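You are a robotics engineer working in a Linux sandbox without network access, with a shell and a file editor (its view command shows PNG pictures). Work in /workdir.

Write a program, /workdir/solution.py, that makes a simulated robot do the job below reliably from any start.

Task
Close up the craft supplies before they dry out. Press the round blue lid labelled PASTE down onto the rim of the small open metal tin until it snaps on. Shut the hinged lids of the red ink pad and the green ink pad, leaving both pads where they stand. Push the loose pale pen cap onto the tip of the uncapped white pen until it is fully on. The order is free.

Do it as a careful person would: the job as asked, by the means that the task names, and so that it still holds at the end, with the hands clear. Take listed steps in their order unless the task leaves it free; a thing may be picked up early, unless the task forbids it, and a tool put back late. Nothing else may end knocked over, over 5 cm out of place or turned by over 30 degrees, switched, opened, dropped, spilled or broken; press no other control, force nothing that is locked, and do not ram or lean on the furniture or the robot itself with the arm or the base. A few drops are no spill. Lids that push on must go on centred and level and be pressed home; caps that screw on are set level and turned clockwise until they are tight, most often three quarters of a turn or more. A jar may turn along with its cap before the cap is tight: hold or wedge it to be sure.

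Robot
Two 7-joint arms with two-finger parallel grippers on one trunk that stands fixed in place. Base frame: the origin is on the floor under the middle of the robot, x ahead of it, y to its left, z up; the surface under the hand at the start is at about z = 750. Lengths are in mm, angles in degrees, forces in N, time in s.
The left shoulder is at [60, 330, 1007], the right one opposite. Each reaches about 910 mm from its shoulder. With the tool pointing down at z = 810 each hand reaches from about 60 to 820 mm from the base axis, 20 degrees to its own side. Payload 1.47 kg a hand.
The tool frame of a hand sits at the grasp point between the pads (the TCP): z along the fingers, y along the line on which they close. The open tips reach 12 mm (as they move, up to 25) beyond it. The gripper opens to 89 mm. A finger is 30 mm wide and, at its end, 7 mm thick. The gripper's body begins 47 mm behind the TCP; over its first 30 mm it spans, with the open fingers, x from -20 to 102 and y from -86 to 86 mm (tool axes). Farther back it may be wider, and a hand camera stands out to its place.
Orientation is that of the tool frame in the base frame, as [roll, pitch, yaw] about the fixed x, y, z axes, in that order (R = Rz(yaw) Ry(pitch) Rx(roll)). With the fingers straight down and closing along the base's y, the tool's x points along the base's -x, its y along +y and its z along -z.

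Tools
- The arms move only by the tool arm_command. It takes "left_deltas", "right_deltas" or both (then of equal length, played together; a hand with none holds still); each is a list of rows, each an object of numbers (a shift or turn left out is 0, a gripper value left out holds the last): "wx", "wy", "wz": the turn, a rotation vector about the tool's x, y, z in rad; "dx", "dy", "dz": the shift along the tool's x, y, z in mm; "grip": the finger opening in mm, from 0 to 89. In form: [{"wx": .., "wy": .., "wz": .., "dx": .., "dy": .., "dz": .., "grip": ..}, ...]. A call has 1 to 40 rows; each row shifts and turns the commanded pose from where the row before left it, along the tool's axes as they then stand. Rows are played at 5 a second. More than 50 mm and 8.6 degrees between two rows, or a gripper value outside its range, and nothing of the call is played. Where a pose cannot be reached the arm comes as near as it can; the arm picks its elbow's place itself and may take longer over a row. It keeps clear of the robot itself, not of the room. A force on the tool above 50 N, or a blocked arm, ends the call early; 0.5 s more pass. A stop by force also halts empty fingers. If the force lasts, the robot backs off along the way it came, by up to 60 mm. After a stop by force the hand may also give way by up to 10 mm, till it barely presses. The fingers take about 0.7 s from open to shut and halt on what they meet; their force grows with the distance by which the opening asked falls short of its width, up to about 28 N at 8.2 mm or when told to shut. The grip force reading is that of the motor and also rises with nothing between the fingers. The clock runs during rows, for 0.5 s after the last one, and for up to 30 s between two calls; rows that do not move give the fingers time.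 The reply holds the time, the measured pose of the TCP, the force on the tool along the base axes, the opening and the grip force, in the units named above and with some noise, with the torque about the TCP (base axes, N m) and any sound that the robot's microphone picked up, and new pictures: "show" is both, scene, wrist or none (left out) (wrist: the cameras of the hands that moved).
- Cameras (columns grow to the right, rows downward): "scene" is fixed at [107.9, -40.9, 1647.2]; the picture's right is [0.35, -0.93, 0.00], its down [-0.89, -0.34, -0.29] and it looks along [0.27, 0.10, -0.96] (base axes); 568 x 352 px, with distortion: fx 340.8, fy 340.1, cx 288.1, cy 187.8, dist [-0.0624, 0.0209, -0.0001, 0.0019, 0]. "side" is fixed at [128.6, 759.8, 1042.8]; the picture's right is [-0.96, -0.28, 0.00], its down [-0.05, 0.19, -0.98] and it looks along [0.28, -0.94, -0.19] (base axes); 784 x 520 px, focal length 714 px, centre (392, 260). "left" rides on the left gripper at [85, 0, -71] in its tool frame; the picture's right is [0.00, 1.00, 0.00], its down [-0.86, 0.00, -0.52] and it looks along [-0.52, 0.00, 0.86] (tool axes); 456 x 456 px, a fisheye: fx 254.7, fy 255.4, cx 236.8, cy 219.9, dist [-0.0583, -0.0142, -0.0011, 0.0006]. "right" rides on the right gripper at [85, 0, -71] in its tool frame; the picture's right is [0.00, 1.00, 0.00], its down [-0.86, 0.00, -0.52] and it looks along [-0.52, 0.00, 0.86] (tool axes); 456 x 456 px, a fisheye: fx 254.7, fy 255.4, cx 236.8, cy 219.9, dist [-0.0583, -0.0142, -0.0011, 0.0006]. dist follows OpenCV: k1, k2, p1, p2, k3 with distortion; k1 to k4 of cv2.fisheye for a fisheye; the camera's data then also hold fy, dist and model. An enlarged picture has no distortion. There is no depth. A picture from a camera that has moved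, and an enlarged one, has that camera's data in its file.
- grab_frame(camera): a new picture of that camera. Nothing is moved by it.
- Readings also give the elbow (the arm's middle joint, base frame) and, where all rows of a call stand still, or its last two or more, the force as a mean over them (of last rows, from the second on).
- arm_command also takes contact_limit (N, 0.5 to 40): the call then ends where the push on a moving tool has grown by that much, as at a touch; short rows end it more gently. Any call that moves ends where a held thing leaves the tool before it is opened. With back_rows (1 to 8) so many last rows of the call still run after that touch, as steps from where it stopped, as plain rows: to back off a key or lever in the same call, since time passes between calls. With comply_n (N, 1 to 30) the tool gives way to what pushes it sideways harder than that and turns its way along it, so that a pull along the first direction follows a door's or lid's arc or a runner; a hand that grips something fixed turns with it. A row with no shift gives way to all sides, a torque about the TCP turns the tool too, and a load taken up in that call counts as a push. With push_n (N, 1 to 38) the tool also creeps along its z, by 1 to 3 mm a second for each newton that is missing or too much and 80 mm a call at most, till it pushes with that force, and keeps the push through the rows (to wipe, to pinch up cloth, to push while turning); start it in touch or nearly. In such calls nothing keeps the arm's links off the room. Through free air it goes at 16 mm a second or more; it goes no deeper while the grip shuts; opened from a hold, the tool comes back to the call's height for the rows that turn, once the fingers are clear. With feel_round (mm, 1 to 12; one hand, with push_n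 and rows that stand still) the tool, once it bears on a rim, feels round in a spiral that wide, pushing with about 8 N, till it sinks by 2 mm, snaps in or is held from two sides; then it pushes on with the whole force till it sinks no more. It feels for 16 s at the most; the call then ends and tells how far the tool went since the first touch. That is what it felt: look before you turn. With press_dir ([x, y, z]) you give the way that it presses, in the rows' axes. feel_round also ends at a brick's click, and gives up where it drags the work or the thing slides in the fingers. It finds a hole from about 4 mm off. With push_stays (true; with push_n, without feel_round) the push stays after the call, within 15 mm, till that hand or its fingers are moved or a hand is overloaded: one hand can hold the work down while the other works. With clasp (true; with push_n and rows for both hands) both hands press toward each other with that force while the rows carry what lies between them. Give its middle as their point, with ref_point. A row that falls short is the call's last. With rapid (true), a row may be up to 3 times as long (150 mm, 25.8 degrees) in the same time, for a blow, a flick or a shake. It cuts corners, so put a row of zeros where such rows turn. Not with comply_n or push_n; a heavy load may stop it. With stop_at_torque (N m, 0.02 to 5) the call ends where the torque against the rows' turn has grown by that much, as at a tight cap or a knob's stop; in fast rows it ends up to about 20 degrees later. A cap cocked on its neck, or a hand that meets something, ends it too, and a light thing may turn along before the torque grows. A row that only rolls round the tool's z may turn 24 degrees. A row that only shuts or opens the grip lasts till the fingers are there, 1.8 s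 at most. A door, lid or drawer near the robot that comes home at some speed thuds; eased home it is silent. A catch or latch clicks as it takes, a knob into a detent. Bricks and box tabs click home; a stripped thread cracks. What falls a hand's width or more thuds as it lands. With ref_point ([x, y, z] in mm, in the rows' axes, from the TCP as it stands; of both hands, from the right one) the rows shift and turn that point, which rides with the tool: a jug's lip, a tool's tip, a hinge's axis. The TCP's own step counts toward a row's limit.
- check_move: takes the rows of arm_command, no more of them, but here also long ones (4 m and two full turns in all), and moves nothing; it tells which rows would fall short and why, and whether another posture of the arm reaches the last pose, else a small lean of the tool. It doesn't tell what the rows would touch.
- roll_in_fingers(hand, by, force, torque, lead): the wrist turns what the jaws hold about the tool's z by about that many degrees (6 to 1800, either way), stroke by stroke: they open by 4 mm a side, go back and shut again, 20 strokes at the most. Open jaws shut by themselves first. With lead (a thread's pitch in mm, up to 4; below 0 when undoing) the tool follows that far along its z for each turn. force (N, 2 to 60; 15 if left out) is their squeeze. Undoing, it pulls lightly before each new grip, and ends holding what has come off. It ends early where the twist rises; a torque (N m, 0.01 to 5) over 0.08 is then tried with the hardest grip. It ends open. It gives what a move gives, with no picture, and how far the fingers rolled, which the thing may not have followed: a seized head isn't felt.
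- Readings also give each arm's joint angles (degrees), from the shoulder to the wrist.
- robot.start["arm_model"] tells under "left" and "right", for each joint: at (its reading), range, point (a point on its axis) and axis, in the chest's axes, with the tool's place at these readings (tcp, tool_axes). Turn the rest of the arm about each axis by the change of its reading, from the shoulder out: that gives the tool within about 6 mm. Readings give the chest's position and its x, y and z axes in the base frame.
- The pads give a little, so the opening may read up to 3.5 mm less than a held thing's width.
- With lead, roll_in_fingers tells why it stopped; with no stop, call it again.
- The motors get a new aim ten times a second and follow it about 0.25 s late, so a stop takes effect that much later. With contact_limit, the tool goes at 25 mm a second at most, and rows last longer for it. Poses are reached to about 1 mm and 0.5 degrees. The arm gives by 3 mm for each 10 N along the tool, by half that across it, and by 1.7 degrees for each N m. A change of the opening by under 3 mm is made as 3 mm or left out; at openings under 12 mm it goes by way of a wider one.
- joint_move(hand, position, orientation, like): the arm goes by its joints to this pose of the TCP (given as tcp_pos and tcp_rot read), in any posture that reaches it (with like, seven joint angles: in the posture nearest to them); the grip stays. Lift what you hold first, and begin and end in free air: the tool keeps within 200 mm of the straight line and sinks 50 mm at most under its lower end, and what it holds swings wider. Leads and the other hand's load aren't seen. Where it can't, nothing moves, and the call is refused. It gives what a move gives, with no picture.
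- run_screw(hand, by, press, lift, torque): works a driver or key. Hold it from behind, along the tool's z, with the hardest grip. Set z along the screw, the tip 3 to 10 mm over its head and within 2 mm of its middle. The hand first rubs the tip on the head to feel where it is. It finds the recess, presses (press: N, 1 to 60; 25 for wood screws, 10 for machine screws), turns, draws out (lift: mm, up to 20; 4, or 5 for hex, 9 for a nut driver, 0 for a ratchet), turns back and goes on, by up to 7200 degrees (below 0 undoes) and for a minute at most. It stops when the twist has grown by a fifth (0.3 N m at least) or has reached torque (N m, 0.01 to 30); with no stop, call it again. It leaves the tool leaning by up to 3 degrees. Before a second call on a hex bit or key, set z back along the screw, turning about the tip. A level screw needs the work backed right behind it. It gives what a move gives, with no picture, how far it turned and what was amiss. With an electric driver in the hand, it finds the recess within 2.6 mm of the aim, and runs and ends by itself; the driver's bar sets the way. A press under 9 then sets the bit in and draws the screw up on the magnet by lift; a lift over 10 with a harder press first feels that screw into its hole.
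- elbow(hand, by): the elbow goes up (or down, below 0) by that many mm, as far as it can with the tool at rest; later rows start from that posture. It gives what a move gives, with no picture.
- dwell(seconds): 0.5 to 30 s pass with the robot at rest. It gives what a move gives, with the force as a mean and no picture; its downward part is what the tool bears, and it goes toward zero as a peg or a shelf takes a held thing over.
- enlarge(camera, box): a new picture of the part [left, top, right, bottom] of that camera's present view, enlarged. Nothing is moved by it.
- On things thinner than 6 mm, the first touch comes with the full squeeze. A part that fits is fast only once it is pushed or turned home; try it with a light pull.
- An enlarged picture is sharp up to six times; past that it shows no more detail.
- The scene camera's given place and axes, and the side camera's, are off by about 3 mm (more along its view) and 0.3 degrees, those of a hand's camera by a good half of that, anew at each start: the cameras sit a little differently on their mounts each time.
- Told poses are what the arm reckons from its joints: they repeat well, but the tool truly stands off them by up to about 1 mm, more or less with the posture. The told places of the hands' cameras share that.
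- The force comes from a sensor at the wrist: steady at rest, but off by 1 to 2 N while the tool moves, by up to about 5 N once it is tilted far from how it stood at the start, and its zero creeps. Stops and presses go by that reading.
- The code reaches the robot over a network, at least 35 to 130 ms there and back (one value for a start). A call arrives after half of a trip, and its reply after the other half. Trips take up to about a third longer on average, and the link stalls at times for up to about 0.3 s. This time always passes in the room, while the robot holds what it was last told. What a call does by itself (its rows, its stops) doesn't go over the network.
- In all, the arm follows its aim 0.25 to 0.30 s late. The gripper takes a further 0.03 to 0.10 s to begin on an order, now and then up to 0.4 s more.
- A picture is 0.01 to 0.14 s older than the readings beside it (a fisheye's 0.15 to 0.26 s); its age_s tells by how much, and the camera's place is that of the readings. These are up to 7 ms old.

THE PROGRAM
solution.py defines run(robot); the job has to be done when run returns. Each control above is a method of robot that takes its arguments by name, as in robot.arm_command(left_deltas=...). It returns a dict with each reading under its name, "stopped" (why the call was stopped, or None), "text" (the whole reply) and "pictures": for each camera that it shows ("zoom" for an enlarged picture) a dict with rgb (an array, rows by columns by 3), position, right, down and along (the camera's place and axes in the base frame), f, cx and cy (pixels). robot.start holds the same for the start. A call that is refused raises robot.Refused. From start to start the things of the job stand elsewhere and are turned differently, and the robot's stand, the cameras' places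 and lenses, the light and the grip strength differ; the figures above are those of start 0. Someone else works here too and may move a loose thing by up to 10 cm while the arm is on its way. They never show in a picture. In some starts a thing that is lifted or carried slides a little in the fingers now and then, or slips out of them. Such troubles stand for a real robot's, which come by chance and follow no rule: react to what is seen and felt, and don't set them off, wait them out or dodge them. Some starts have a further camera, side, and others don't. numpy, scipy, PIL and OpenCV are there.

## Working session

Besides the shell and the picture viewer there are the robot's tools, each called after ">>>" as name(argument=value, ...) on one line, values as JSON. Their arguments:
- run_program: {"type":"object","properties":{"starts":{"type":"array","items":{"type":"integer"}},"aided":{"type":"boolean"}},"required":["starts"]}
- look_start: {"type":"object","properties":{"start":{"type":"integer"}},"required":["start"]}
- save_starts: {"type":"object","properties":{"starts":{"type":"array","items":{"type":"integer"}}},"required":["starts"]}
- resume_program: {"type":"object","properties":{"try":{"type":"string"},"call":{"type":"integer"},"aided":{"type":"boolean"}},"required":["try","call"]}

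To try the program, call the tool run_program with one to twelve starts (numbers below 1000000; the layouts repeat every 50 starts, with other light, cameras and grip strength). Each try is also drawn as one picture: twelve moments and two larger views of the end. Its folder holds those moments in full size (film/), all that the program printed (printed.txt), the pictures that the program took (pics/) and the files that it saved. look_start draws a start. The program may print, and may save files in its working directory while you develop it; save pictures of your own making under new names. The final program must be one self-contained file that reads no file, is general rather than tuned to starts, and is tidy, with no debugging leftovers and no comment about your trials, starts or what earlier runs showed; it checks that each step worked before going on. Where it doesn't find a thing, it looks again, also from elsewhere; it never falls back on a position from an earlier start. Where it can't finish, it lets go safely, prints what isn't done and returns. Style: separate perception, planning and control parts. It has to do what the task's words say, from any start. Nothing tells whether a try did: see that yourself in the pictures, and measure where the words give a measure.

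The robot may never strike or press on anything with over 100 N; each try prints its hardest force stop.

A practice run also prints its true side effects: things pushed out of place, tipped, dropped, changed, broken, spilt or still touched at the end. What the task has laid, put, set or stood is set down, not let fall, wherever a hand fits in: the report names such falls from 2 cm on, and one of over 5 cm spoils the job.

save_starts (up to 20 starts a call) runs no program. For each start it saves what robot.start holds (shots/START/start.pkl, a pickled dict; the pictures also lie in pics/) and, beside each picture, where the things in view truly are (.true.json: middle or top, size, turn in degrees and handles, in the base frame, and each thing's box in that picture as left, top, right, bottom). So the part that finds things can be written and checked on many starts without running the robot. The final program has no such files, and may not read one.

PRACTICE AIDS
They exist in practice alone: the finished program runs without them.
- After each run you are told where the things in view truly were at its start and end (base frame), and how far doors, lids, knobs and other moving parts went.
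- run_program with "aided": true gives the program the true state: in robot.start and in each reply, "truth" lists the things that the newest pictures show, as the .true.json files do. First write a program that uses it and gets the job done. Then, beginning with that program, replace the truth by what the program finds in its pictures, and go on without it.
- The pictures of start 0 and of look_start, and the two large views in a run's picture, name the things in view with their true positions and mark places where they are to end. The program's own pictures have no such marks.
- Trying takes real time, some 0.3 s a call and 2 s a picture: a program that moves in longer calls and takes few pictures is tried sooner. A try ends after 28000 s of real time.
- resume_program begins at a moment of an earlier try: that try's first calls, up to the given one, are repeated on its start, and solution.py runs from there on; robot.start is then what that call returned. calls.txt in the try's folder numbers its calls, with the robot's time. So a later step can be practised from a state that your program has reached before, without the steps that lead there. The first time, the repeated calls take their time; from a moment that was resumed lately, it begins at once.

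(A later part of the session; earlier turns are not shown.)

>>> run_program(starts=[55,3,20,26,7,32,39,36], aided=true)

```text
start 55: the program ran to its end; ended at 289 s after 185 calls; force stops 0; side effects: none; picture: runs/024_start55/film.png
truly, at the start (base frame, mm): paste tin middle [252.0, 144.0, 761.0], turned -153.0 degrees; lid of the red ink pad middle [429.0, 200.0, 789.0], turned to 95.0 degrees (shut 0.0, open 125.0); lid of the green ink pad middle [428.0, -240.0, 789.0], turned to 95.0 degrees (shut 0.0, open 125.0); white pen middle [396.0, 8.0, 754.0], turned -102.0 degrees; buy gifts sticker middle [567.0, -213.0, 753.0], its own corners [[566.0, -200.0, 753.0], [555.0, -229.0, 753.0], [568.0, -225.0, 753.0], [580.0, -196.0, 753.0]], 100% lying open; bake cookies sticker middle [604.0, -189.0, 753.0], its own corners [[604.0, -174.0, 753.0], [590.0, -209.0, 753.0], [604.0, -203.0, 753.0], [618.0, -168.0, 753.0]], 100% lying open; robin sticker middle [615.0, -241.0, 753.0], its own corners [[603.0, -231.0, 753.0], [604.0, -258.0, 753.0], [624.0, -255.0, 753.0], [625.0, -227.0, 753.0]], 100% lying open; sticker palette board middle [624.0, -221.0, 751.0], turned -117.0 degrees; holly sticker middle [636.0, -200.0, 753.0], its own corners [[627.0, -193.0, 753.0], [631.0, -216.0, 753.0], [640.0, -215.0, 753.0], [646.0, -187.0, 753.0]], 100% lying open; scrap of backing paper middle [535.0, -285.0, 751.0], its own corners [[515.0, -269.0, 752.0], [523.0, -308.0, 752.0], [555.0, -301.0, 751.0], [546.0, -262.0, 751.0]], 100% lying open; fir tree sticker middle [653.0, -261.0, 753.0], its own corners [[640.0, -247.0, 753.0], [639.0, -266.0, 753.0], [666.0, -273.0, 753.0], [666.0, -256.0, 753.0]], 100% lying open; wrap presents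 sticker middle [675.0, -220.0, 753.0], its own corners [[665.0, -208.0, 753.0], [663.0, -229.0, 753.0], [684.0, -231.0, 753.0], [686.0, -210.0, 753.0]], 100% lying open; scrap of backing paper middle [560.0, -330.0, 751.0], its own corners [[544.0, -305.0, 752.0], [531.0, -323.0, 752.0], [576.0, -355.0, 753.0], [589.0, -337.0, 753.0]], 100% lying open; green ink pad middle [390.0, -240.0, 756.0], turned -90.0 degrees; red ink pad middle [390.0, 200.0, 756.0], turned -90.0 degrees; paste tin lid middle [420.0, -70.0, 754.0], turned -90.0 degrees
truly, at the end (base frame, mm): paste tin middle [252.0, 144.0, 761.0], turned -153.0 degrees; lid of the red ink pad middle [389.0, 200.0, 765.0], turned to -0.0 degrees (shut 0.0, open 125.0); lid of the green ink pad middle [390.0, -240.0, 765.0], turned to -0.0 degrees (shut 0.0, open 125.0); white pen middle [387.0, 1.0, 755.0], turned 78.0 degrees; green ink pad middle [390.0, -240.0, 756.0], turned -90.0 degrees; scrap of backing paper middle [560.0, -330.0, 751.0], its own corners [[544.0, -305.0, 752.0], [531.0, -323.0, 752.0], [576.0, -355.0, 753.0], [589.0, -337.0, 753.0]], 100% lying open; scrap of backing paper middle [535.0, -285.0, 751.0], its own corners [[515.0, -269.0, 752.0], [523.0, -308.0, 752.0], [555.0, -301.0, 751.0], [546.0, -262.0, 751.0]], 100% lying open; red ink pad middle [389.0, 200.0, 756.0], turned -90.0 degrees; cover of the dark sticker book middle [609.0, 397.0, 760.0], turned to -0.0 degrees (shut 0.0, open 183.0); dark sticker book middle [609.0, 396.0, 755.0], turned -57.0 degrees; orange flower sticker middle [577.0, 244.0, 771.0], its own corners [[564.0, 252.0, 771.0], [562.0, 239.0, 771.0], [588.0, 235.0, 771.0], [586.0, 254.0, 771.0]], 100% lying open; olive sprig sticker middle [613.0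, 259.0, 772.0], its own corners [[605.0, 273.0, 772.0], [603.0, 244.0, 772.0], [620.0, 248.0, 772.0], [624.0, 273.0, 772.0]], 100% lying open; buy gifts sticker middle [567.0, -213.0, 753.0], its own corners [[566.0, -200.0, 753.0], [555.0, -229.0, 753.0], [568.0, -225.0, 753.0], [580.0, -196.0, 753.0]], 100% lying open; leaf sticker middle [580.0, 201.0, 771.0], its own corners [[573.0, 214.0, 771.0], [573.0, 197.0, 770.0], [587.0, 187.0, 771.0], [586.0, 204.0, 771.0]], 100% lying open; amber flower sticker middle [640.0, 286.0, 773.0], its own corners [[630.0, 296.0, 773.0], [630.0, 276.0, 772.0], [650.0, 276.0, 773.0], [655.0, 290.0, 773.0]], 100% lying open; paste tin lid middle [252.0, 144.0, 771.0], turned -130.0 degrees
truly, parts that move: lid of the red ink pad turns from 0 (shut) to 125 (open) degrees: 95 at the start, -0 to 95 on the way, -0 at the end; lid of the green ink pad turns from 0 (shut) to 125 (open) degrees: 95 at the start, -0 to 95 on the way, -0 at the end; cover of the dark sticker book turns from 0 (shut) to 183 (open) degrees: -0 at the start, -0 to -0 on the way, -0 at the end
Everything is closed.
END real 422s calls 185

start 3: the program ran to its end; ended at 287 s after 184 calls; force stops 0; side effects: none; picture: runs/024_start3/film.png
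truly, at the start (base frame, mm): paste tin middle [299.0, 20.0, 761.0], turned -6.0 degrees; lid of the red ink pad middle [479.0, 200.0, 789.0], turned to 95.0 degrees (shut 0.0, open 125.0); lid of the green ink pad middle [479.0, -240.0, 789.0], turned to 95.0 degrees (shut 0.0, open 125.0); white pen middle [446.0, 8.0, 754.0], turned -102.0 degrees; red ink pad middle [440.0, 200.0, 756.0], turned -90.0 degrees; scrap of backing paper middle [610.0, -330.0, 751.0], its own corners [[594.0, -305.0, 752.0], [581.0, -323.0, 752.0], [626.0, -355.0, 753.0], [639.0, -337.0, 753.0]], 100% lying open; scrap of backing paper middle [585.0, -285.0, 751.0], its own corners [[565.0, -269.0, 752.0], [574.0, -308.0, 752.0], [605.0, -301.0, 751.0], [596.0, -262.0, 751.0]], 100% lying open; paste tin lid middle [470.0, -70.0, 754.0], turned -90.0 degrees; leaf sticker middle [630.0, 201.0, 771.0], its own corners [[623.0, 215.0, 771.0], [623.0, 197.0, 770.0], [637.0, 187.0, 771.0], [636.0, 204.0, 771.0]], 100% lying open; buy gifts sticker middle [617.0, -212.0, 753.0], its own corners [[616.0, -200.0, 753.0], [605.0, -229.0, 753.0], [618.0, -225.0, 753.0], [630.0, -195.0, 753.0]], 100% lying open; pink flower sticker middle [649.0, 175.0, 771.0], its own corners [[641.0, 188.0, 771.0], [637.0, 168.0, 770.0], [657.0, 163.0, 771.0], [660.0, 183.0, 771.0]], 100% lying open; robin sticker middle [665.0, -241.0, 753.0], its own corners [[653.0, -231.0, 753.0], [654.0, -258.0, 753.0], [675.0, -255.0, 753.0], [675.0, -227.0, 753.0]], 100% lying open; orange flower sticker middle [627.0, 244.0, 771.0], its own corners [[614.0, 252.0, 771.0], [612.0, 239.0, 771.0], [638.0, 236.0, 771.0], [636.0, 254.0, 771.0]], 100% lying open; green ink pad middle [440.0, -240.0, 756.0], turned -90.0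 degrees; fir tree sticker middle [704.0, -260.0, 753.0], its own corners [[690.0, -247.0, 753.0], [689.0, -266.0, 753.0], [716.0, -273.0, 753.0], [716.0, -256.0, 753.0]], 100% lying open; sticker palette board middle [674.0, -221.0, 751.0], turned -117.0 degrees
truly, at the end (base frame, mm): paste tin middle [298.0, 21.0, 761.0], turned -6.0 degrees; lid of the red ink pad middle [439.0, 200.0, 765.0], turned to -0.0 degrees (shut 0.0, open 125.0); lid of the green ink pad middle [437.0, -240.0, 765.0], turned to -0.0 degrees (shut 0.0, open 125.0); white pen middle [440.0, 1.0, 755.0], turned 79.0 degrees; green ink pad middle [437.0, -240.0, 756.0], turned -90.0 degrees; red ink pad middle [439.0, 200.0, 756.0], turned -90.0 degrees; scrap of backing paper middle [585.0, -285.0, 751.0], its own corners [[565.0, -269.0, 752.0], [574.0, -308.0, 752.0], [605.0, -301.0, 751.0], [596.0, -262.0, 751.0]], 100% lying open; scrap of backing paper middle [610.0, -330.0, 751.0], its own corners [[594.0, -305.0, 752.0], [581.0, -323.0, 752.0], [626.0, -355.0, 753.0], [639.0, -337.0, 753.0]], 100% lying open; cover of the dark sticker book middle [658.0, 397.0, 760.0], turned to -0.0 degrees (shut 0.0, open 183.0); dark sticker book middle [659.0, 396.0, 755.0], turned -57.0 degrees; orange flower sticker middle [627.0, 244.0, 771.0], its own corners [[614.0, 252.0, 771.0], [612.0, 239.0, 771.0], [638.0, 236.0, 771.0], [636.0, 254.0, 771.0]], 100% lying open; buy gifts sticker middle [617.0, -212.0, 753.0], its own corners [[616.0, -200.0, 753.0], [605.0, -229.0, 753.0], [618.0, -225.0, 753.0], [630.0, -195.0, 753.0]], 100% lying open; olive sprig sticker middle [663.0, 259.0, 772.0], its own corners [[655.0, 273.0, 772.0], [653.0, 244.0, 772.0], [670.0, 248.0, 772.0], [674.0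, 273.0, 772.0]], 100% lying open; leaf sticker middle [630.0, 201.0, 771.0], its own corners [[623.0, 215.0, 771.0], [623.0, 197.0, 770.0], [637.0, 187.0, 771.0], [636.0, 204.0, 771.0]], 100% lying open; red gift tag middle [620.0, 600.0, 751.0], turned -82.0 degrees; amber flower sticker middle [690.0, 286.0, 773.0], its own corners [[680.0, 296.0, 773.0], [680.0, 276.0, 772.0], [700.0, 276.0, 773.0], [705.0, 290.0, 773.0]], 100% lying open
truly, parts that move: lid of the red ink pad turns from 0 (shut) to 125 (open) degrees: 95 at the start, -0 to 95 on the way, -0 at the end; lid of the green ink pad turns from 0 (shut) to 125 (open) degrees: 95 at the start, -0 to 95 on the way, -0 at the end; cover of the dark sticker book turns from 0 (shut) to 183 (open) degrees: -0 at the start, -0 to -0 on the way, -0 at the end
Everything is closed.
END real 405s calls 184

start 20: the program ran to its end; ended at 278 s after 185 calls; force stops 0; side effects: none; picture: runs/024_start20/film.png
truly, at the start (base frame, mm): paste tin middle [698.0, -84.0, 761.0], turned -150.0 degrees; lid of the red ink pad middle [479.0, 200.0, 789.0], turned to 95.0 degrees (shut 0.0, open 125.0); lid of the green ink pad middle [478.0, -240.0, 789.0], turned to 95.0 degrees (shut 0.0, open 125.0); white pen middle [446.0, 7.0, 754.0], turned -102.0 degrees; scrap of backing paper middle [585.0, -285.0, 751.0], its own corners [[565.0, -269.0, 752.0], [573.0, -308.0, 752.0], [605.0, -301.0, 751.0], [596.0, -262.0, 751.0]], 100% lying open; buy gifts sticker middle [617.0, -213.0, 753.0], its own corners [[616.0, -200.0, 753.0], [605.0, -229.0, 753.0], [618.0, -225.0, 753.0], [630.0, -196.0, 753.0]], 100% lying open; robin sticker middle [665.0, -241.0, 753.0], its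 own corners [[653.0, -231.0, 753.0], [654.0, -258.0, 753.0], [674.0, -255.0, 753.0], [675.0, -227.0, 753.0]], 100% lying open; bake cookies sticker middle [654.0, -189.0, 753.0], its own corners [[654.0, -174.0, 753.0], [640.0, -209.0, 753.0], [654.0, -203.0, 753.0], [668.0, -168.0, 753.0]], 100% lying open; scrap of backing paper middle [610.0, -330.0, 751.0], its own corners [[594.0, -305.0, 752.0], [581.0, -323.0, 752.0], [626.0, -355.0, 753.0], [639.0, -337.0, 753.0]], 100% lying open; green ink pad middle [440.0, -240.0, 756.0], turned -90.0 degrees; sticker palette board middle [674.0, -221.0, 751.0], turned -117.0 degrees; holly sticker middle [686.0, -200.0, 753.0], its own corners [[677.0, -193.0, 753.0], [681.0, -217.0, 753.0], [690.0, -215.0, 753.0], [696.0, -187.0, 753.0]], 100% lying open; fir tree sticker middle [703.0, -261.0, 753.0], its own corners [[690.0, -247.0, 753.0], [689.0, -266.0, 753.0], [716.0, -273.0, 753.0], [716.0, -256.0, 753.0]], 100% lying open; wrap presents sticker middle [725.0, -220.0, 753.0], its own corners [[715.0, -208.0, 753.0], [713.0, -229.0, 753.0], [734.0, -231.0, 753.0], [736.0, -210.0, 753.0]], 100% lying open; paste tin lid middle [470.0, -70.0, 754.0], turned -90.0 degrees; white pen cap middle [371.0, -145.0, 755.0], turned -180.0 degrees
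truly, at the end (base frame, mm): paste tin middle [698.0, -84.0, 761.0], turned -150.0 degrees; lid of the red ink pad middle [439.0, 200.0, 765.0], turned to -0.0 degrees (shut 0.0, open 125.0); lid of the green ink pad middle [439.0, -240.0, 765.0], turned to -0.0 degrees (shut 0.0, open 125.0); white pen middle [439.0, 2.0, 755.0], turned 79.0 degrees; green ink pad middle [439.0, -240.0, 756.0], turned -90.0 degrees; red ink pad middle [439.0, 200.0, 756.0], turned -90.0 degrees; scrap of backing paper middle [585.0, -285.0, 751.0], its own corners [[565.0, -269.0, 752.0], [573.0, -308.0, 752.0], [605.0, -301.0, 751.0], [596.0, -262.0, 751.0]], 100% lying open; scrap of backing paper middle [610.0, -330.0, 751.0], its own corners [[594.0, -305.0, 752.0], [581.0, -323.0, 752.0], [626.0, -355.0, 753.0], [639.0, -337.0, 753.0]], 100% lying open; cover of the dark sticker book middle [659.0, 397.0, 760.0], turned to -0.0 degrees (shut 0.0, open 183.0); dark sticker book middle [659.0, 396.0, 755.0], turned -57.0 degrees; orange flower sticker middle [627.0, 244.0, 771.0], its own corners [[614.0, 252.0, 771.0], [612.0, 239.0, 771.0], [638.0, 235.0, 771.0], [636.0, 254.0, 771.0]], 100% lying open; buy gifts sticker middle [617.0, -213.0, 753.0], its own corners [[616.0, -200.0, 753.0], [605.0, -229.0, 753.0], [618.0, -225.0, 753.0], [630.0, -196.0, 753.0]], 100% lying open; olive sprig sticker middle [663.0, 259.0, 772.0], its own corners [[655.0, 273.0, 772.0], [653.0, 244.0, 772.0], [670.0, 248.0, 772.0], [674.0, 273.0, 772.0]], 100% lying open; leaf sticker middle [630.0, 201.0, 771.0], its own corners [[623.0, 214.0, 771.0], [623.0, 197.0, 770.0], [637.0, 187.0, 771.0], [636.0, 204.0, 771.0]], 100% lying open; red gift tag middle [620.0, 600.0, 751.0], turned -82.0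 degrees; amber flower sticker middle [690.0, 286.0, 773.0], its own corners [[680.0, 296.0, 773.0], [680.0, 276.0, 772.0], [700.0, 276.0, 773.0], [705.0, 290.0, 773.0]], 100% lying open
truly, parts that move: lid of the red ink pad turns from 0 (shut) to 125 (open) degrees: 95 at the start, -0 to 95 on the way, -0 at the end; lid of the green ink pad turns from 0 (shut) to 125 (open) degrees: 95 at the start, -0 to 95 on the way, -0 at the end; cover of the dark sticker book turns from 0 (shut) to 183 (open) degrees: -0 at the start, -0 to -0 on the way, -0 at the end; sprung leg of the tweezers turns from 0 (shut) to 4 (open) degrees: -0 at the start, -0 to -0 on the way, -0 at the end
Everything is closed.
END real 390s calls 185

start 26: the program ran to its end; ended at 273 s after 186 calls; force stops 0; side effects: none; picture: runs/024_start26/film.png
truly, at the start (base frame, mm): paste tin middle [690.0, 85.0, 761.0], turned 81.0 degrees; lid of the red ink pad middle [529.0, 250.0, 789.0], turned to 95.0 degrees (shut 0.0, open 125.0); lid of the green ink pad middle [528.0, -190.0, 789.0], turned to 95.0 degrees (shut 0.0, open 125.0); white pen middle [496.0, 57.0, 754.0], turned -102.0 degrees; red ink pad middle [490.0, 250.0, 756.0], turned -90.0 degrees; green ink pad middle [490.0, -190.0, 756.0], turned -90.0 degrees; white pen cap middle [421.0, -95.0, 755.0], turned -180.0 degrees; leaf sticker middle [680.0, 251.0, 771.0], its own corners [[673.0, 264.0, 771.0], [673.0, 247.0, 770.0], [687.0, 237.0, 771.0], [686.0, 254.0, 771.0]], 100% lying open; orange flower sticker middle [677.0, 294.0, 771.0], its own corners [[664.0, 302.0, 771.0], [662.0, 289.0, 771.0], [688.0, 285.0, 771.0], [686.0, 304.0, 771.0]], 100% lying open; pink flower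 sticker middle [699.0, 225.0, 771.0], its own corners [[691.0, 238.0, 771.0], [687.0, 218.0, 770.0], [707.0, 213.0, 771.0], [710.0, 233.0, 771.0]], 100% lying open; amber flower sticker middle [708.0, 267.0, 771.0], its own corners [[698.0, 279.0, 771.0], [696.0, 258.0, 771.0], [722.0, 261.0, 772.0], [719.0, 276.0, 772.0]], 100% lying open; paste tin lid middle [520.0, -20.0, 754.0], turned -90.0 degrees; olive sprig sticker middle [713.0, 309.0, 772.0], its own corners [[705.0, 323.0, 772.0], [703.0, 294.0, 772.0], [720.0, 298.0, 772.0], [724.0, 323.0, 772.0]], 100% lying open; leaf sticker middle [738.0, 240.0, 772.0], its own corners [[732.0, 249.0, 772.0], [731.0, 226.0, 771.0], [743.0, 232.0, 772.0], [744.0, 253.0, 772.0]], 100% lying open; flower sticker book middle [734.0, 284.0, 761.0], turned -59.0 degrees; green elastic of the sticker book middle [741.0, 202.0, 755.0], its own corners [[715.0, 192.0, 751.0], [719.0, 180.0, 751.0], [734.0, 188.0, 752.0], [778.0, 233.0, 759.0]], 61% lying open
truly, at the end (base frame, mm): paste tin middle [690.0, 86.0, 761.0], turned 81.0 degrees; lid of the red ink pad middle [489.0, 250.0, 765.0], turned to -0.0 degrees (shut 0.0, open 125.0); lid of the green ink pad middle [489.0, -190.0, 765.0], turned to -0.0 degrees (shut 0.0, open 125.0); white pen middle [488.0, 51.0, 755.0], turned 79.0 degrees; red ink pad middle [489.0, 250.0, 756.0], turned -90.0 degrees; green ink pad middle [489.0, -190.0, 756.0], turned -90.0 degrees; orange flower sticker middle [677.0, 294.0, 771.0], its own corners [[664.0, 302.0, 771.0], [662.0, 289.0, 771.0], [688.0, 285.0, 771.0], [686.0, 304.0, 771.0]], 100% lying open; scrap of backing paper middle [635.0, -235.0, 751.0], its own corners [[615.0, -219.0, 752.0], [623.0, -258.0, 752.0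], [655.0, -251.0, 751.0], [646.0, -212.0, 751.0]], 100% lying open; scrap of backing paper middle [660.0, -280.0, 751.0], its own corners [[644.0, -255.0, 752.0], [631.0, -273.0, 752.0], [676.0, -305.0, 753.0], [689.0, -287.0, 753.0]], 100% lying open; leaf sticker middle [680.0, 251.0, 771.0], its own corners [[673.0, 264.0, 771.0], [673.0, 247.0, 770.0], [687.0, 237.0, 771.0], [686.0, 254.0, 771.0]], 100% lying open; cover of the dark sticker book middle [709.0, 447.0, 760.0], turned to -0.0 degrees (shut 0.0, open 183.0); dark sticker book middle [709.0, 446.0, 755.0], turned -57.0 degrees; olive sprig sticker middle [713.0, 309.0, 772.0], its own corners [[705.0, 323.0, 772.0], [703.0, 294.0, 772.0], [720.0, 298.0, 772.0], [724.0, 323.0, 772.0]], 100% lying open; amber flower sticker middle [708.0, 267.0, 771.0], its own corners [[698.0, 279.0, 771.0], [696.0, 258.0, 771.0], [722.0, 261.0, 772.0], [719.0, 276.0, 772.0]], 100% lying open; pink flower sticker middle [699.0, 225.0, 771.0], its own corners [[691.0, 238.0, 771.0], [687.0, 218.0, 770.0], [707.0, 213.0, 771.0], [710.0, 233.0, 771.0]], 100% lying open; amber flower sticker middle [740.0, 336.0, 773.0], its own corners [[730.0, 346.0, 773.0], [730.0, 326.0, 772.0], [750.0, 326.0, 773.0], [755.0, 340.0, 773.0]], 100% lying open
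truly, parts that move: lid of the red ink pad turns from 0 (shut) to 125 (open) degrees: 95 at the start, -0 to 95 on the way, -0 at the end; lid of the green ink pad turns from 0 (shut) to 125 (open) degrees: 95 at the start, -0 to 95 on the way, -0 at the end; cover of the dark sticker book turns from 0 (shut) to 183 (open) degrees: -0 at the start, -0 to -0 on the way, -0 at the end
Everything is closed.
END real 382s calls 186

start 7: the program ran to its end; ended at 284 s after 182 calls; force stops 0; side effects: none; picture: runs/024_start7/film.png
truly, at the start (base frame, mm): paste tin middle [309.0, -21.0, 761.0], turned 24.0 degrees; lid of the red ink pad middle [479.0, 200.0, 789.0], turned to 95.0 degrees (shut 0.0, open 125.0); lid of the green ink pad middle [478.0, -240.0, 789.0], turned to 95.0 degrees (shut 0.0, open 125.0); white pen middle [446.0, 7.0, 754.0], turned -102.0 degrees; leaf sticker middle [630.0, 201.0, 771.0], its own corners [[623.0, 214.0, 771.0], [623.0, 197.0, 770.0], [637.0, 187.0, 771.0], [636.0, 204.0, 771.0]], 100% lying open; pink flower sticker middle [649.0, 175.0, 771.0], its own corners [[641.0, 188.0, 771.0], [637.0, 168.0, 770.0], [657.0, 163.0, 771.0], [660.0, 183.0, 771.0]], 100% lying open; amber flower sticker middle [658.0, 217.0, 771.0], its own corners [[648.0, 229.0, 771.0], [646.0, 208.0, 771.0], [672.0, 211.0, 772.0], [669.0, 226.0, 772.0]], 100% lying open; orange flower sticker middle [627.0, 244.0, 771.0], its own corners [[614.0, 252.0, 771.0], [612.0, 239.0, 771.0], [638.0, 235.0, 771.0], [636.0, 254.0, 771.0]], 100% lying open; leaf sticker middle [688.0, 190.0, 772.0], its own corners [[682.0, 199.0, 772.0], [681.0, 176.0, 771.0], [693.0, 182.0, 772.0], [694.0, 203.0, 772.0]], 100% lying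 open; green elastic of the sticker book middle [691.0, 152.0, 755.0], its own corners [[665.0, 142.0, 751.0], [669.0, 130.0, 751.0], [684.0, 138.0, 752.0], [728.0, 183.0, 759.0]], 61% lying open; scrap of backing paper middle [585.0, -285.0, 751.0], its own corners [[565.0, -269.0, 752.0], [573.0, -308.0, 752.0], [605.0, -301.0, 751.0], [596.0, -262.0, 751.0]], 100% lying open; olive sprig sticker middle [663.0, 259.0, 772.0], its own corners [[655.0, 273.0, 772.0], [653.0, 244.0, 772.0], [670.0, 248.0, 772.0], [674.0, 273.0, 772.0]], 100% lying open; buy gifts sticker middle [617.0, -213.0, 753.0], its own corners [[616.0, -200.0, 753.0], [605.0, -229.0, 753.0], [618.0, -225.0, 753.0], [630.0, -196.0, 753.0]], 100% lying open; red ink pad middle [440.0, 200.0, 756.0], turned -90.0 degrees; green ink pad middle [440.0, -240.0, 756.0], turned -90.0 degrees; flower sticker book middle [684.0, 234.0, 761.0], turned -59.0 degrees
truly, at the end (base frame, mm): paste tin middle [309.0, -22.0, 761.0], turned 24.0 degrees; lid of the red ink pad middle [439.0, 200.0, 765.0], turned to -0.0 degrees (shut 0.0, open 125.0); lid of the green ink pad middle [438.0, -240.0, 765.0], turned to -0.0 degrees (shut 0.0, open 125.0); white pen middle [437.0, 0.0, 755.0], turned 79.0 degrees; green ink pad middle [438.0, -240.0, 756.0], turned -90.0 degrees; red ink pad middle [439.0, 200.0, 756.0], turned -90.0 degrees; scrap of backing paper middle [585.0, -285.0, 751.0], its own corners [[565.0, -269.0, 752.0], [573.0, -308.0, 752.0], [605.0, -301.0, 751.0], [596.0, -262.0, 751.0]], 100% lying open; scrap of backing paper middle [610.0, -330.0, 751.0], its own corners [[594.0, -305.0, 752.0], [581.0, -323.0, 752.0], [626.0, -355.0, 753.0], [639.0, -337.0, 753.0]], 100% lying open;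 cover of the dark sticker book middle [659.0, 397.0, 760.0], turned to -0.0 degrees (shut 0.0, open 183.0); dark sticker book middle [659.0, 396.0, 755.0], turned -57.0 degrees; orange flower sticker middle [627.0, 244.0, 771.0], its own corners [[614.0, 252.0, 771.0], [612.0, 239.0, 771.0], [638.0, 235.0, 771.0], [636.0, 254.0, 771.0]], 100% lying open; buy gifts sticker middle [617.0, -213.0, 753.0], its own corners [[616.0, -200.0, 753.0], [605.0, -229.0, 753.0], [618.0, -225.0, 753.0], [630.0, -196.0, 753.0]], 100% lying open; olive sprig sticker middle [663.0, 259.0, 772.0], its own corners [[655.0, 273.0, 772.0], [653.0, 244.0, 772.0], [670.0, 248.0, 772.0], [674.0, 273.0, 772.0]], 100% lying open; leaf sticker middle [630.0, 201.0, 771.0], its own corners [[623.0, 214.0, 771.0], [623.0, 197.0, 770.0], [637.0, 187.0, 771.0], [636.0, 204.0, 771.0]], 100% lying open; red gift tag middle [620.0, 600.0, 751.0], turned -82.0 degrees; amber flower sticker middle [690.0, 286.0, 773.0], its own corners [[680.0, 296.0, 773.0], [680.0, 276.0, 772.0], [700.0, 276.0, 773.0], [705.0, 290.0, 773.0]], 100% lying open
truly, parts that move: lid of the red ink pad turns from 0 (shut) to 125 (open) degrees: 95 at the start, -0 to 95 on the way, -0 at the end; lid of the green ink pad turns from 0 (shut) to 125 (open) degrees: 95 at the start, -0 to 95 on the way, -0 at the end; cover of the dark sticker book turns from 0 (shut) to 183 (open) degrees: -0 at the start, -0 to -0 on the way, -0 at the end
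Everything is closed.
END real 397s calls 182

start 32: the program ran to its end; ended at 284 s after 182 calls; force stops 0; side effects: none; picture: runs/024_start32/film.png
truly, at the start (base frame, mm): paste tin middle [320.0, 80.0, 761.0], turned -56.0 degrees; lid of the red ink pad middle [479.0, 200.0, 789.0], turned to 95.0 degrees (shut 0.0, open 125.0); lid of the green ink pad middle [478.0, -240.0, 789.0], turned to 95.0 degrees (shut 0.0, open 125.0); white pen middle [446.0, 7.0, 754.0], turned -102.0 degrees; red ink pad middle [440.0, 200.0, 756.0], turned -90.0 degrees; green ink pad middle [440.0, -240.0, 756.0], turned -90.0 degrees; white pen cap middle [371.0, -145.0, 755.0], turned -180.0 degrees; leaf sticker middle [630.0, 201.0, 771.0], its own corners [[623.0, 214.0, 771.0], [623.0, 197.0, 770.0], [637.0, 187.0, 771.0], [636.0, 204.0, 771.0]], 100% lying open; orange flower sticker middle [627.0, 244.0, 771.0], its own corners [[614.0, 252.0, 771.0], [612.0, 239.0, 771.0], [638.0, 235.0, 771.0], [636.0, 254.0, 771.0]], 100% lying open; pink flower sticker middle [649.0, 175.0, 771.0], its own corners [[641.0, 188.0, 771.0], [637.0, 168.0, 770.0], [657.0, 163.0, 771.0], [660.0, 183.0, 771.0]], 100% lying open; amber flower sticker middle [658.0, 217.0, 771.0], its own corners [[648.0, 229.0, 771.0], [646.0, 208.0, 771.0], [672.0, 211.0, 772.0], [669.0, 226.0, 772.0]], 100% lying open; olive sprig sticker middle [663.0, 259.0, 772.0], its own corners [[655.0, 273.0, 772.0], [653.0, 244.0, 772.0], [670.0, 248.0, 772.0], [674.0, 273.0, 772.0]], 100% lying open; paste tin lid middle [470.0, -70.0, 754.0], turned -90.0 degrees; leaf sticker middle [688.0, 190.0, 772.0], its own corners [[682.0, 199.0, 772.0], [681.0, 176.0, 771.0],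 [693.0, 182.0, 772.0], [694.0, 203.0, 772.0]], 100% lying open; scrap of backing paper middle [585.0, -285.0, 751.0], its own corners [[565.0, -269.0, 752.0], [573.0, -308.0, 752.0], [605.0, -301.0, 751.0], [596.0, -262.0, 751.0]], 100% lying open; flower sticker book middle [684.0, 234.0, 761.0], turned -59.0 degrees
truly, at the end (base frame, mm): paste tin middle [319.0, 80.0, 761.0], turned -56.0 degrees; lid of the red ink pad middle [440.0, 200.0, 765.0], turned to -0.0 degrees (shut 0.0, open 125.0); lid of the green ink pad middle [439.0, -241.0, 765.0], turned to -0.0 degrees (shut 0.0, open 125.0); white pen middle [439.0, 3.0, 755.0], turned 78.0 degrees; green ink pad middle [439.0, -241.0, 756.0], turned -89.0 degrees; red ink pad middle [440.0, 200.0, 756.0], turned -90.0 degrees; scrap of backing paper middle [585.0, -285.0, 751.0], its own corners [[565.0, -269.0, 752.0], [573.0, -308.0, 752.0], [605.0, -301.0, 751.0], [596.0, -262.0, 751.0]], 100% lying open; scrap of backing paper middle [610.0, -330.0, 751.0], its own corners [[594.0, -305.0, 752.0], [581.0, -323.0, 752.0], [626.0, -355.0, 753.0], [639.0, -337.0, 753.0]], 100% lying open; cover of the dark sticker book middle [659.0, 397.0, 760.0], turned to -0.0 degrees (shut 0.0, open 183.0); dark sticker book middle [659.0, 396.0, 755.0], turned -57.0 degrees; orange flower sticker middle [627.0, 244.0, 771.0], its own corners [[614.0, 252.0, 771.0], [612.0, 239.0, 771.0], [638.0, 235.0, 771.0], [636.0, 254.0, 771.0]], 100% lying open; buy gifts sticker middle [617.0, -213.0, 753.0], its own corners [[616.0, -200.0, 753.0], [605.0, -229.0, 753.0], [618.0, -225.0, 753.0], [630.0, -196.0, 753.0]], 100% lying open; olive sprig sticker middle [663.0, 259.0, 772.0], its own corners [[655.0, 273.0, 772.0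], [653.0, 244.0, 772.0], [670.0, 248.0, 772.0], [674.0, 273.0, 772.0]], 100% lying open; leaf sticker middle [630.0, 201.0, 771.0], its own corners [[623.0, 214.0, 771.0], [623.0, 197.0, 770.0], [637.0, 187.0, 771.0], [636.0, 204.0, 771.0]], 100% lying open; red gift tag middle [620.0, 600.0, 751.0], turned -82.0 degrees; paste tin lid middle [319.0, 80.0, 771.0], turned -20.0 degrees
truly, parts that move: lid of the red ink pad turns from 0 (shut) to 125 (open) degrees: 95 at the start, -0 to 95 on the way, -0 at the end; lid of the green ink pad turns from 0 (shut) to 125 (open) degrees: 95 at the start, -0 to 95 on the way, -0 at the end; cover of the dark sticker book turns from 0 (shut) to 183 (open) degrees: -0 at the start, -0 to -0 on the way, -0 at the end
Everything is closed.
END real 393s calls 182

start 39: the program ran to its end; ended at 279 s after 185 calls; force stops 0; side effects: none; picture: runs/024_start39/film.png
truly, at the start (base frame, mm): paste tin middle [302.0, 165.0, 761.0], turned 67.0 degrees; lid of the red ink pad middle [479.0, 250.0, 789.0], turned to 95.0 degrees (shut 0.0, open 125.0); lid of the green ink pad middle [478.0, -190.0, 789.0], turned to 95.0 degrees (shut 0.0, open 125.0); white pen middle [446.0, 57.0, 754.0], turned -102.0 degrees; red ink pad middle [440.0, 250.0, 756.0], turned -90.0 degrees; leaf sticker middle [630.0, 251.0, 771.0], its own corners [[623.0, 264.0, 771.0], [623.0, 247.0, 770.0], [637.0, 237.0, 771.0], [636.0, 254.0, 771.0]], 100% lying open; orange flower sticker middle [627.0, 294.0, 771.0], its own corners [[614.0, 302.0, 771.0], [612.0, 289.0, 771.0], [638.0, 285.0, 771.0], [636.0, 304.0, 771.0]], 100% lying open; green ink pad middle [440.0, -190.0, 756.0], turned -90.0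 degrees; pink flower sticker middle [649.0, 225.0, 771.0], its own corners [[641.0, 238.0, 771.0], [637.0, 218.0, 770.0], [657.0, 213.0, 771.0], [660.0, 233.0, 771.0]], 100% lying open; amber flower sticker middle [658.0, 267.0, 771.0], its own corners [[648.0, 279.0, 771.0], [646.0, 258.0, 771.0], [672.0, 261.0, 772.0], [669.0, 276.0, 772.0]], 100% lying open; white pen cap middle [371.0, -95.0, 755.0], turned -180.0 degrees; olive sprig sticker middle [663.0, 309.0, 772.0], its own corners [[655.0, 323.0, 772.0], [653.0, 294.0, 772.0], [670.0, 298.0, 772.0], [674.0, 323.0, 772.0]], 100% lying open; paste tin lid middle [470.0, -20.0, 754.0], turned -90.0 degrees; leaf sticker middle [688.0, 240.0, 772.0], its own corners [[682.0, 249.0, 772.0], [681.0, 226.0, 771.0], [693.0, 232.0, 772.0], [694.0, 253.0, 772.0]], 100% lying open; flower sticker book middle [684.0, 284.0, 761.0], turned -59.0 degrees; green elastic of the sticker book middle [691.0, 202.0, 755.0], its own corners [[665.0, 192.0, 751.0], [669.0, 180.0, 751.0], [684.0, 188.0, 752.0], [728.0, 233.0, 759.0]], 61% lying open
truly, at the end (base frame, mm): paste tin middle [302.0, 164.0, 761.0], turned 67.0 degrees; lid of the red ink pad middle [439.0, 251.0, 765.0], turned to -0.0 degrees (shut 0.0, open 125.0); lid of the green ink pad middle [439.0, -190.0, 765.0], turned to -0.0 degrees (shut 0.0, open 125.0); white pen middle [436.0, 52.0, 755.0], turned 79.0 degrees; red ink pad middle [439.0, 251.0, 756.0], turned -90.0 degrees; green ink pad middle [439.0, -190.0, 756.0], turned -90.0 degrees; paste tin lid middle [302.0, 164.0, 771.0], turned -130.0 degrees; orange flower sticker middle [627.0, 294.0, 771.0], its own corners [[614.0, 302.0, 771.0], [612.0, 289.0, 771.0], [638.0, 285.0, 771.0],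 [636.0, 304.0, 771.0]], 100% lying open; scrap of backing paper middle [610.0, -280.0, 751.0], its own corners [[594.0, -255.0, 752.0], [581.0, -273.0, 752.0], [626.0, -305.0, 753.0], [639.0, -287.0, 753.0]], 100% lying open; scrap of backing paper middle [585.0, -235.0, 751.0], its own corners [[565.0, -219.0, 752.0], [573.0, -258.0, 752.0], [605.0, -251.0, 751.0], [596.0, -212.0, 751.0]], 100% lying open; cover of the dark sticker book middle [659.0, 447.0, 760.0], turned to -0.0 degrees (shut 0.0, open 183.0); leaf sticker middle [630.0, 251.0, 771.0], its own corners [[623.0, 264.0, 771.0], [623.0, 247.0, 770.0], [637.0, 237.0, 771.0], [636.0, 254.0, 771.0]], 100% lying open; dark sticker book middle [659.0, 446.0, 755.0], turned -57.0 degrees; olive sprig sticker middle [663.0, 309.0, 772.0], its own corners [[655.0, 323.0, 772.0], [653.0, 294.0, 772.0], [670.0, 298.0, 772.0], [674.0, 323.0, 772.0]], 100% lying open; amber flower sticker middle [658.0, 267.0, 771.0], its own corners [[648.0, 279.0, 771.0], [646.0, 258.0, 771.0], [672.0, 261.0, 772.0], [669.0, 276.0, 772.0]], 100% lying open; amber flower sticker middle [690.0, 336.0, 773.0], its own corners [[680.0, 346.0, 773.0], [680.0, 326.0, 772.0], [700.0, 326.0, 773.0], [705.0, 340.0, 773.0]], 100% lying open
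truly, parts that move: lid of the red ink pad turns from 0 (shut) to 125 (open) degrees: 95 at the start, -0 to 95 on the way, -0 at the end; lid of the green ink pad turns from 0 (shut) to 125 (open) degrees: 95 at the start, -0 to 95 on the way, -0 at the end; cover of the dark sticker book turns from 0 (shut) to 183 (open) degrees: -0 at the start, -0 to -0 on the way, -0 at the end
Everything is closed.
END real 402s calls 185

start 36: the program ran to its end; ended at 288 s after 183 calls; force stops 0; side effects: none; picture: runs/024_start36/film.png
truly, at the start (base frame, mm): paste tin middle [359.0, 154.0, 761.0], turned 70.0 degrees; lid of the red ink pad middle [529.0, 250.0, 789.0], turned to 95.0 degrees (shut 0.0, open 125.0); lid of the green ink pad middle [528.0, -190.0, 789.0], turned to 95.0 degrees (shut 0.0, open 125.0); white pen middle [496.0, 57.0, 754.0], turned -102.0 degrees; green ink pad middle [490.0, -190.0, 756.0], turned -90.0 degrees; buy gifts sticker middle [667.0, -163.0, 753.0], its own corners [[666.0, -150.0, 753.0], [655.0, -180.0, 753.0], [668.0, -175.0, 753.0], [680.0, -146.0, 753.0]], 100% lying open; scrap of backing paper middle [635.0, -235.0, 751.0], its own corners [[615.0, -219.0, 752.0], [623.0, -258.0, 752.0], [655.0, -251.0, 751.0], [646.0, -212.0, 751.0]], 100% lying open; red ink pad middle [490.0, 250.0, 756.0], turned -90.0 degrees; bake cookies sticker middle [704.0, -139.0, 753.0], its own corners [[704.0, -124.0, 753.0], [690.0, -159.0, 753.0], [704.0, -153.0, 753.0], [718.0, -118.0, 753.0]], 100% lying open; robin sticker middle [715.0, -191.0, 753.0], its own corners [[703.0, -181.0, 753.0], [704.0, -208.0, 753.0], [724.0, -205.0, 753.0], [725.0, -178.0, 753.0]], 100% lying open; scrap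 of backing paper middle [660.0, -280.0, 751.0], its own corners [[644.0, -255.0, 752.0], [631.0, -273.0, 752.0], [676.0, -305.0, 753.0], [689.0, -287.0, 753.0]], 100% lying open; paste tin lid middle [520.0, -20.0, 754.0], turned -90.0 degrees; sticker palette board middle [724.0, -171.0, 751.0], turned -117.0 degrees; white pen cap middle [421.0, -95.0, 755.0], turned -180.0 degrees; holly sticker middle [736.0, -150.0, 753.0], its own corners [[727.0, -143.0, 753.0], [731.0, -167.0, 753.0], [740.0, -165.0, 753.0], [746.0, -137.0, 753.0]], 100% lying open; fir tree sticker middle [753.0, -211.0, 753.0], its own corners [[740.0, -197.0, 753.0], [739.0, -216.0, 753.0], [766.0, -223.0, 753.0], [766.0, -206.0, 753.0]], 100% lying open
truly, at the end (base frame, mm): paste tin middle [358.0, 154.0, 761.0], turned 70.0 degrees; lid of the red ink pad middle [490.0, 250.0, 765.0], turned to -0.0 degrees (shut 0.0, open 125.0); lid of the green ink pad middle [488.0, -189.0, 765.0], turned to -0.0 degrees (shut 0.0, open 125.0); white pen middle [485.0, 54.0, 755.0], turned -101.0 degrees; red ink pad middle [490.0, 250.0, 756.0], turned -91.0 degrees; paste tin lid middle [358.0, 154.0, 771.0], turned -30.0 degrees; green ink pad middle [488.0, -189.0, 756.0], turned -90.0 degrees; orange flower sticker middle [677.0, 294.0, 771.0], its own corners [[664.0, 302.0, 771.0], [662.0, 289.0, 771.0], [688.0, 285.0, 771.0], [686.0, 304.0, 771.0]], 100% lying open; scrap of backing paper middle [635.0, -235.0, 751.0], its own corners [[615.0, -219.0, 752.0], [623.0, -258.0, 752.0], [655.0, -251.0, 751.0], [646.0, -212.0, 751.0]], 100% lying open; scrap of backing paper middle [660.0, -280.0, 751.0], its own corners [[644.0, -255.0, 752.0], [631.0, -273.0, 752.0], [676.0, -305.0,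 753.0], [689.0, -287.0, 753.0]], 100% lying open; leaf sticker middle [680.0, 251.0, 771.0], its own corners [[673.0, 264.0, 771.0], [673.0, 247.0, 770.0], [687.0, 237.0, 771.0], [686.0, 254.0, 771.0]], 100% lying open; cover of the dark sticker book middle [709.0, 447.0, 760.0], turned to -0.0 degrees (shut 0.0, open 183.0); dark sticker book middle [709.0, 446.0, 755.0], turned -57.0 degrees; olive sprig sticker middle [713.0, 309.0, 772.0], its own corners [[705.0, 323.0, 772.0], [703.0, 294.0, 772.0], [720.0, 298.0, 772.0], [724.0, 323.0, 772.0]], 100% lying open; amber flower sticker middle [708.0, 267.0, 771.0], its own corners [[698.0, 279.0, 771.0], [696.0, 258.0, 771.0], [722.0, 261.0, 772.0], [719.0, 276.0, 772.0]], 100% lying open; pink flower sticker middle [699.0, 225.0, 771.0], its own corners [[691.0, 238.0, 771.0], [687.0, 218.0, 770.0], [707.0, 213.0, 771.0], [710.0, 233.0, 771.0]], 100% lying open
truly, parts that move: lid of the red ink pad turns from 0 (shut) to 125 (open) degrees: 95 at the start, -0 to 95 on the way, -0 at the end; lid of the green ink pad turns from 0 (shut) to 125 (open) degrees: 95 at the start, -0 to 95 on the way, -0 at the end; cover of the dark sticker book turns from 0 (shut) to 183 (open) degrees: -0 at the start, -0 to -0 on the way, -0 at the end
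Everything is closed.
END real 389s calls 183
```

```bash
cd /workdir && ls && wc -l src/*.py && cat dev/build.sh && cat dev/wrap.py
```

```text
__pycache__
dev
pics
runs
shots
solution.py
src
start0
   84 src/a_head.py
  406 src/b_perception.py
  214 src/c_planning.py
  392 src/d_control.py
  319 src/e_job.py
 1415 total
#!/bin/sh
cd /workdir; cat src/[a-e]_*.py "$@" > solution.py; python3 -m py_compile solution.py; wc -l solution.py


# ---- development logging
import builtins as _b
_logf=open('log.txt','w',buffering=1)
def print(*a,file=None,**k):
    _b.print(*a,file=_logf,**k)
    if str(a[0]).startswith(('While','END','Not done','Everything')): _b.print(*a,**k)
_mv=Hand.move
def move(self,*p,**k):
    _mv(self,*p,**k)
    e=np.linalg.norm(self.position-self.aim); a=np.degrees(np.linalg.norm(Rotation.from_matrix(self.axes.T@self.aim_axes).as_rotvec()))
    if e>1.5 or a>1: print('   AIMOFF',(self.position-self.aim).round(1),round(a,1))
Hand.move=move
import pickle as _pk, time as _t, sys as _sys, traceback as _tb
_call=Rig.call; _log={'n':0,'truth':{}}
def _who():
    f=_sys._getframe(2); names=[]
    while f and len(names)<9:
        n=f.f_code.co_name
        if n not in ('play','go','shift','move','<lambda>','attempt','run','call','_logged','picture'): names.append(n)
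        if n=='attempt': break
        f=f.f_back
    return '<'.join(names[:4])
def _logged(self,control,**a):
    _log['n']+=1
    try: r=_call(self,control,**a)
    except Setback as e:
        print('#%d REFUSED'%_log['n'],control,str(e)[:300]); raise
    for t in r.get('truth',[]) or []:
        if isinstance(t,dict): _log['truth'][t['name']]=t
    if 'left_tcp_pos' in r:
        h=a.get('hand') or ('left' if 'left_deltas' in a else 'right'); H=Hand(self,h)
        extra=[l for l in r['text'].split('\n') if l and not l.startswith(('left_','right_','chest','clock','truth','right joints','left joints'))]
        e=' | '.join(extra); e='CONTACT' if 'changed by as much' in e and 'heard' not in e else e.replace("the force on the tool changed by as much as was asked; the commanded pose now lies on the row's line, as far along as the tool got",'CONTACT')
        o=Hand(self,other(h))
        print('#%d %.0fs %s %-34s %s y%.1f F%s w%.1f%s%s %s'%(_log['n'],r['clock'],h[0].upper(),_who(),H.position.tolist(),H.yaw,H.force.tolist(),H.opening,' q%s'%H.reading('joint angles').round().astype(int).tolist() if control=='joint_move' else '',' oF%s'%o.force.tolist() if o.position[2]<800 else '',e[:260]))
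    return r
Rig.call=_logged
_V=View.__init__
def _vinit(self,picture,*a):
    _V(self,picture,*a); self.n=_log['n']; _pk.dump((picture,*a),open('v%03d.pkl'%self.n,'wb'))
View.__init__=_vinit
_TN={'tin':'paste tin','lid':'paste tin lid','pen':'white pen','cap':'white pen cap','red pad':'red ink pad','green pad':'green ink pad'}
def _show(p): return p and '%s y%.1f s%.2f o%.0f ov%.0f n%s'%(p.centre.round(1).tolist(),p.yaw,p.score,p.opening,p.overlap,np.degrees(p.normal[:2]).round(1).tolist())
def _tr(name):
    t=_log['truth'].get(_TN[name]); return ' T%s y%s t%s'%(t['centre'],t.get('yaw'),t.get('tilt')) if t else ''
_m=measure
def measure(view,name,expected,*a):
    p=_m(view,name,expected,*a); print('   v%03d MEASURE'%view.n,name,expected.round().tolist(),'->',_show(p),_tr(name)); return p
_ml=measure_lid
def measure_lid(view,guess):
    p=_ml(view,guess)
    if _sys._getframe(1).f_code.co_name=='centre_lid': print('   v%03d HELD'%view.n,guess.centre.round(1).tolist(),_show(p),_tr('lid'))
    return p
_rk=Eyes.ranked
def _ranked(self,name,leads):
    k=_rk(self,name,leads); print('   LEADS',name,[(p.centre[:2].round().tolist(),round(p.score,2)) for p in k]); return k
Eyes.ranked=_ranked
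_fc=fit_camera_mount
def fit_camera_mount(v,o):
    m=_fc(v,o); print('   MOUNT',m); return m
_run=run
def run(robot):
    t=_t.time()
    try: _run(robot)
    except Exception: _tb.print_exc(file=_sys.stdout); _tb.print_exc(file=_logf)
    print('END real %.0fs calls %d'%(_t.time()-t,_log['n']))
```

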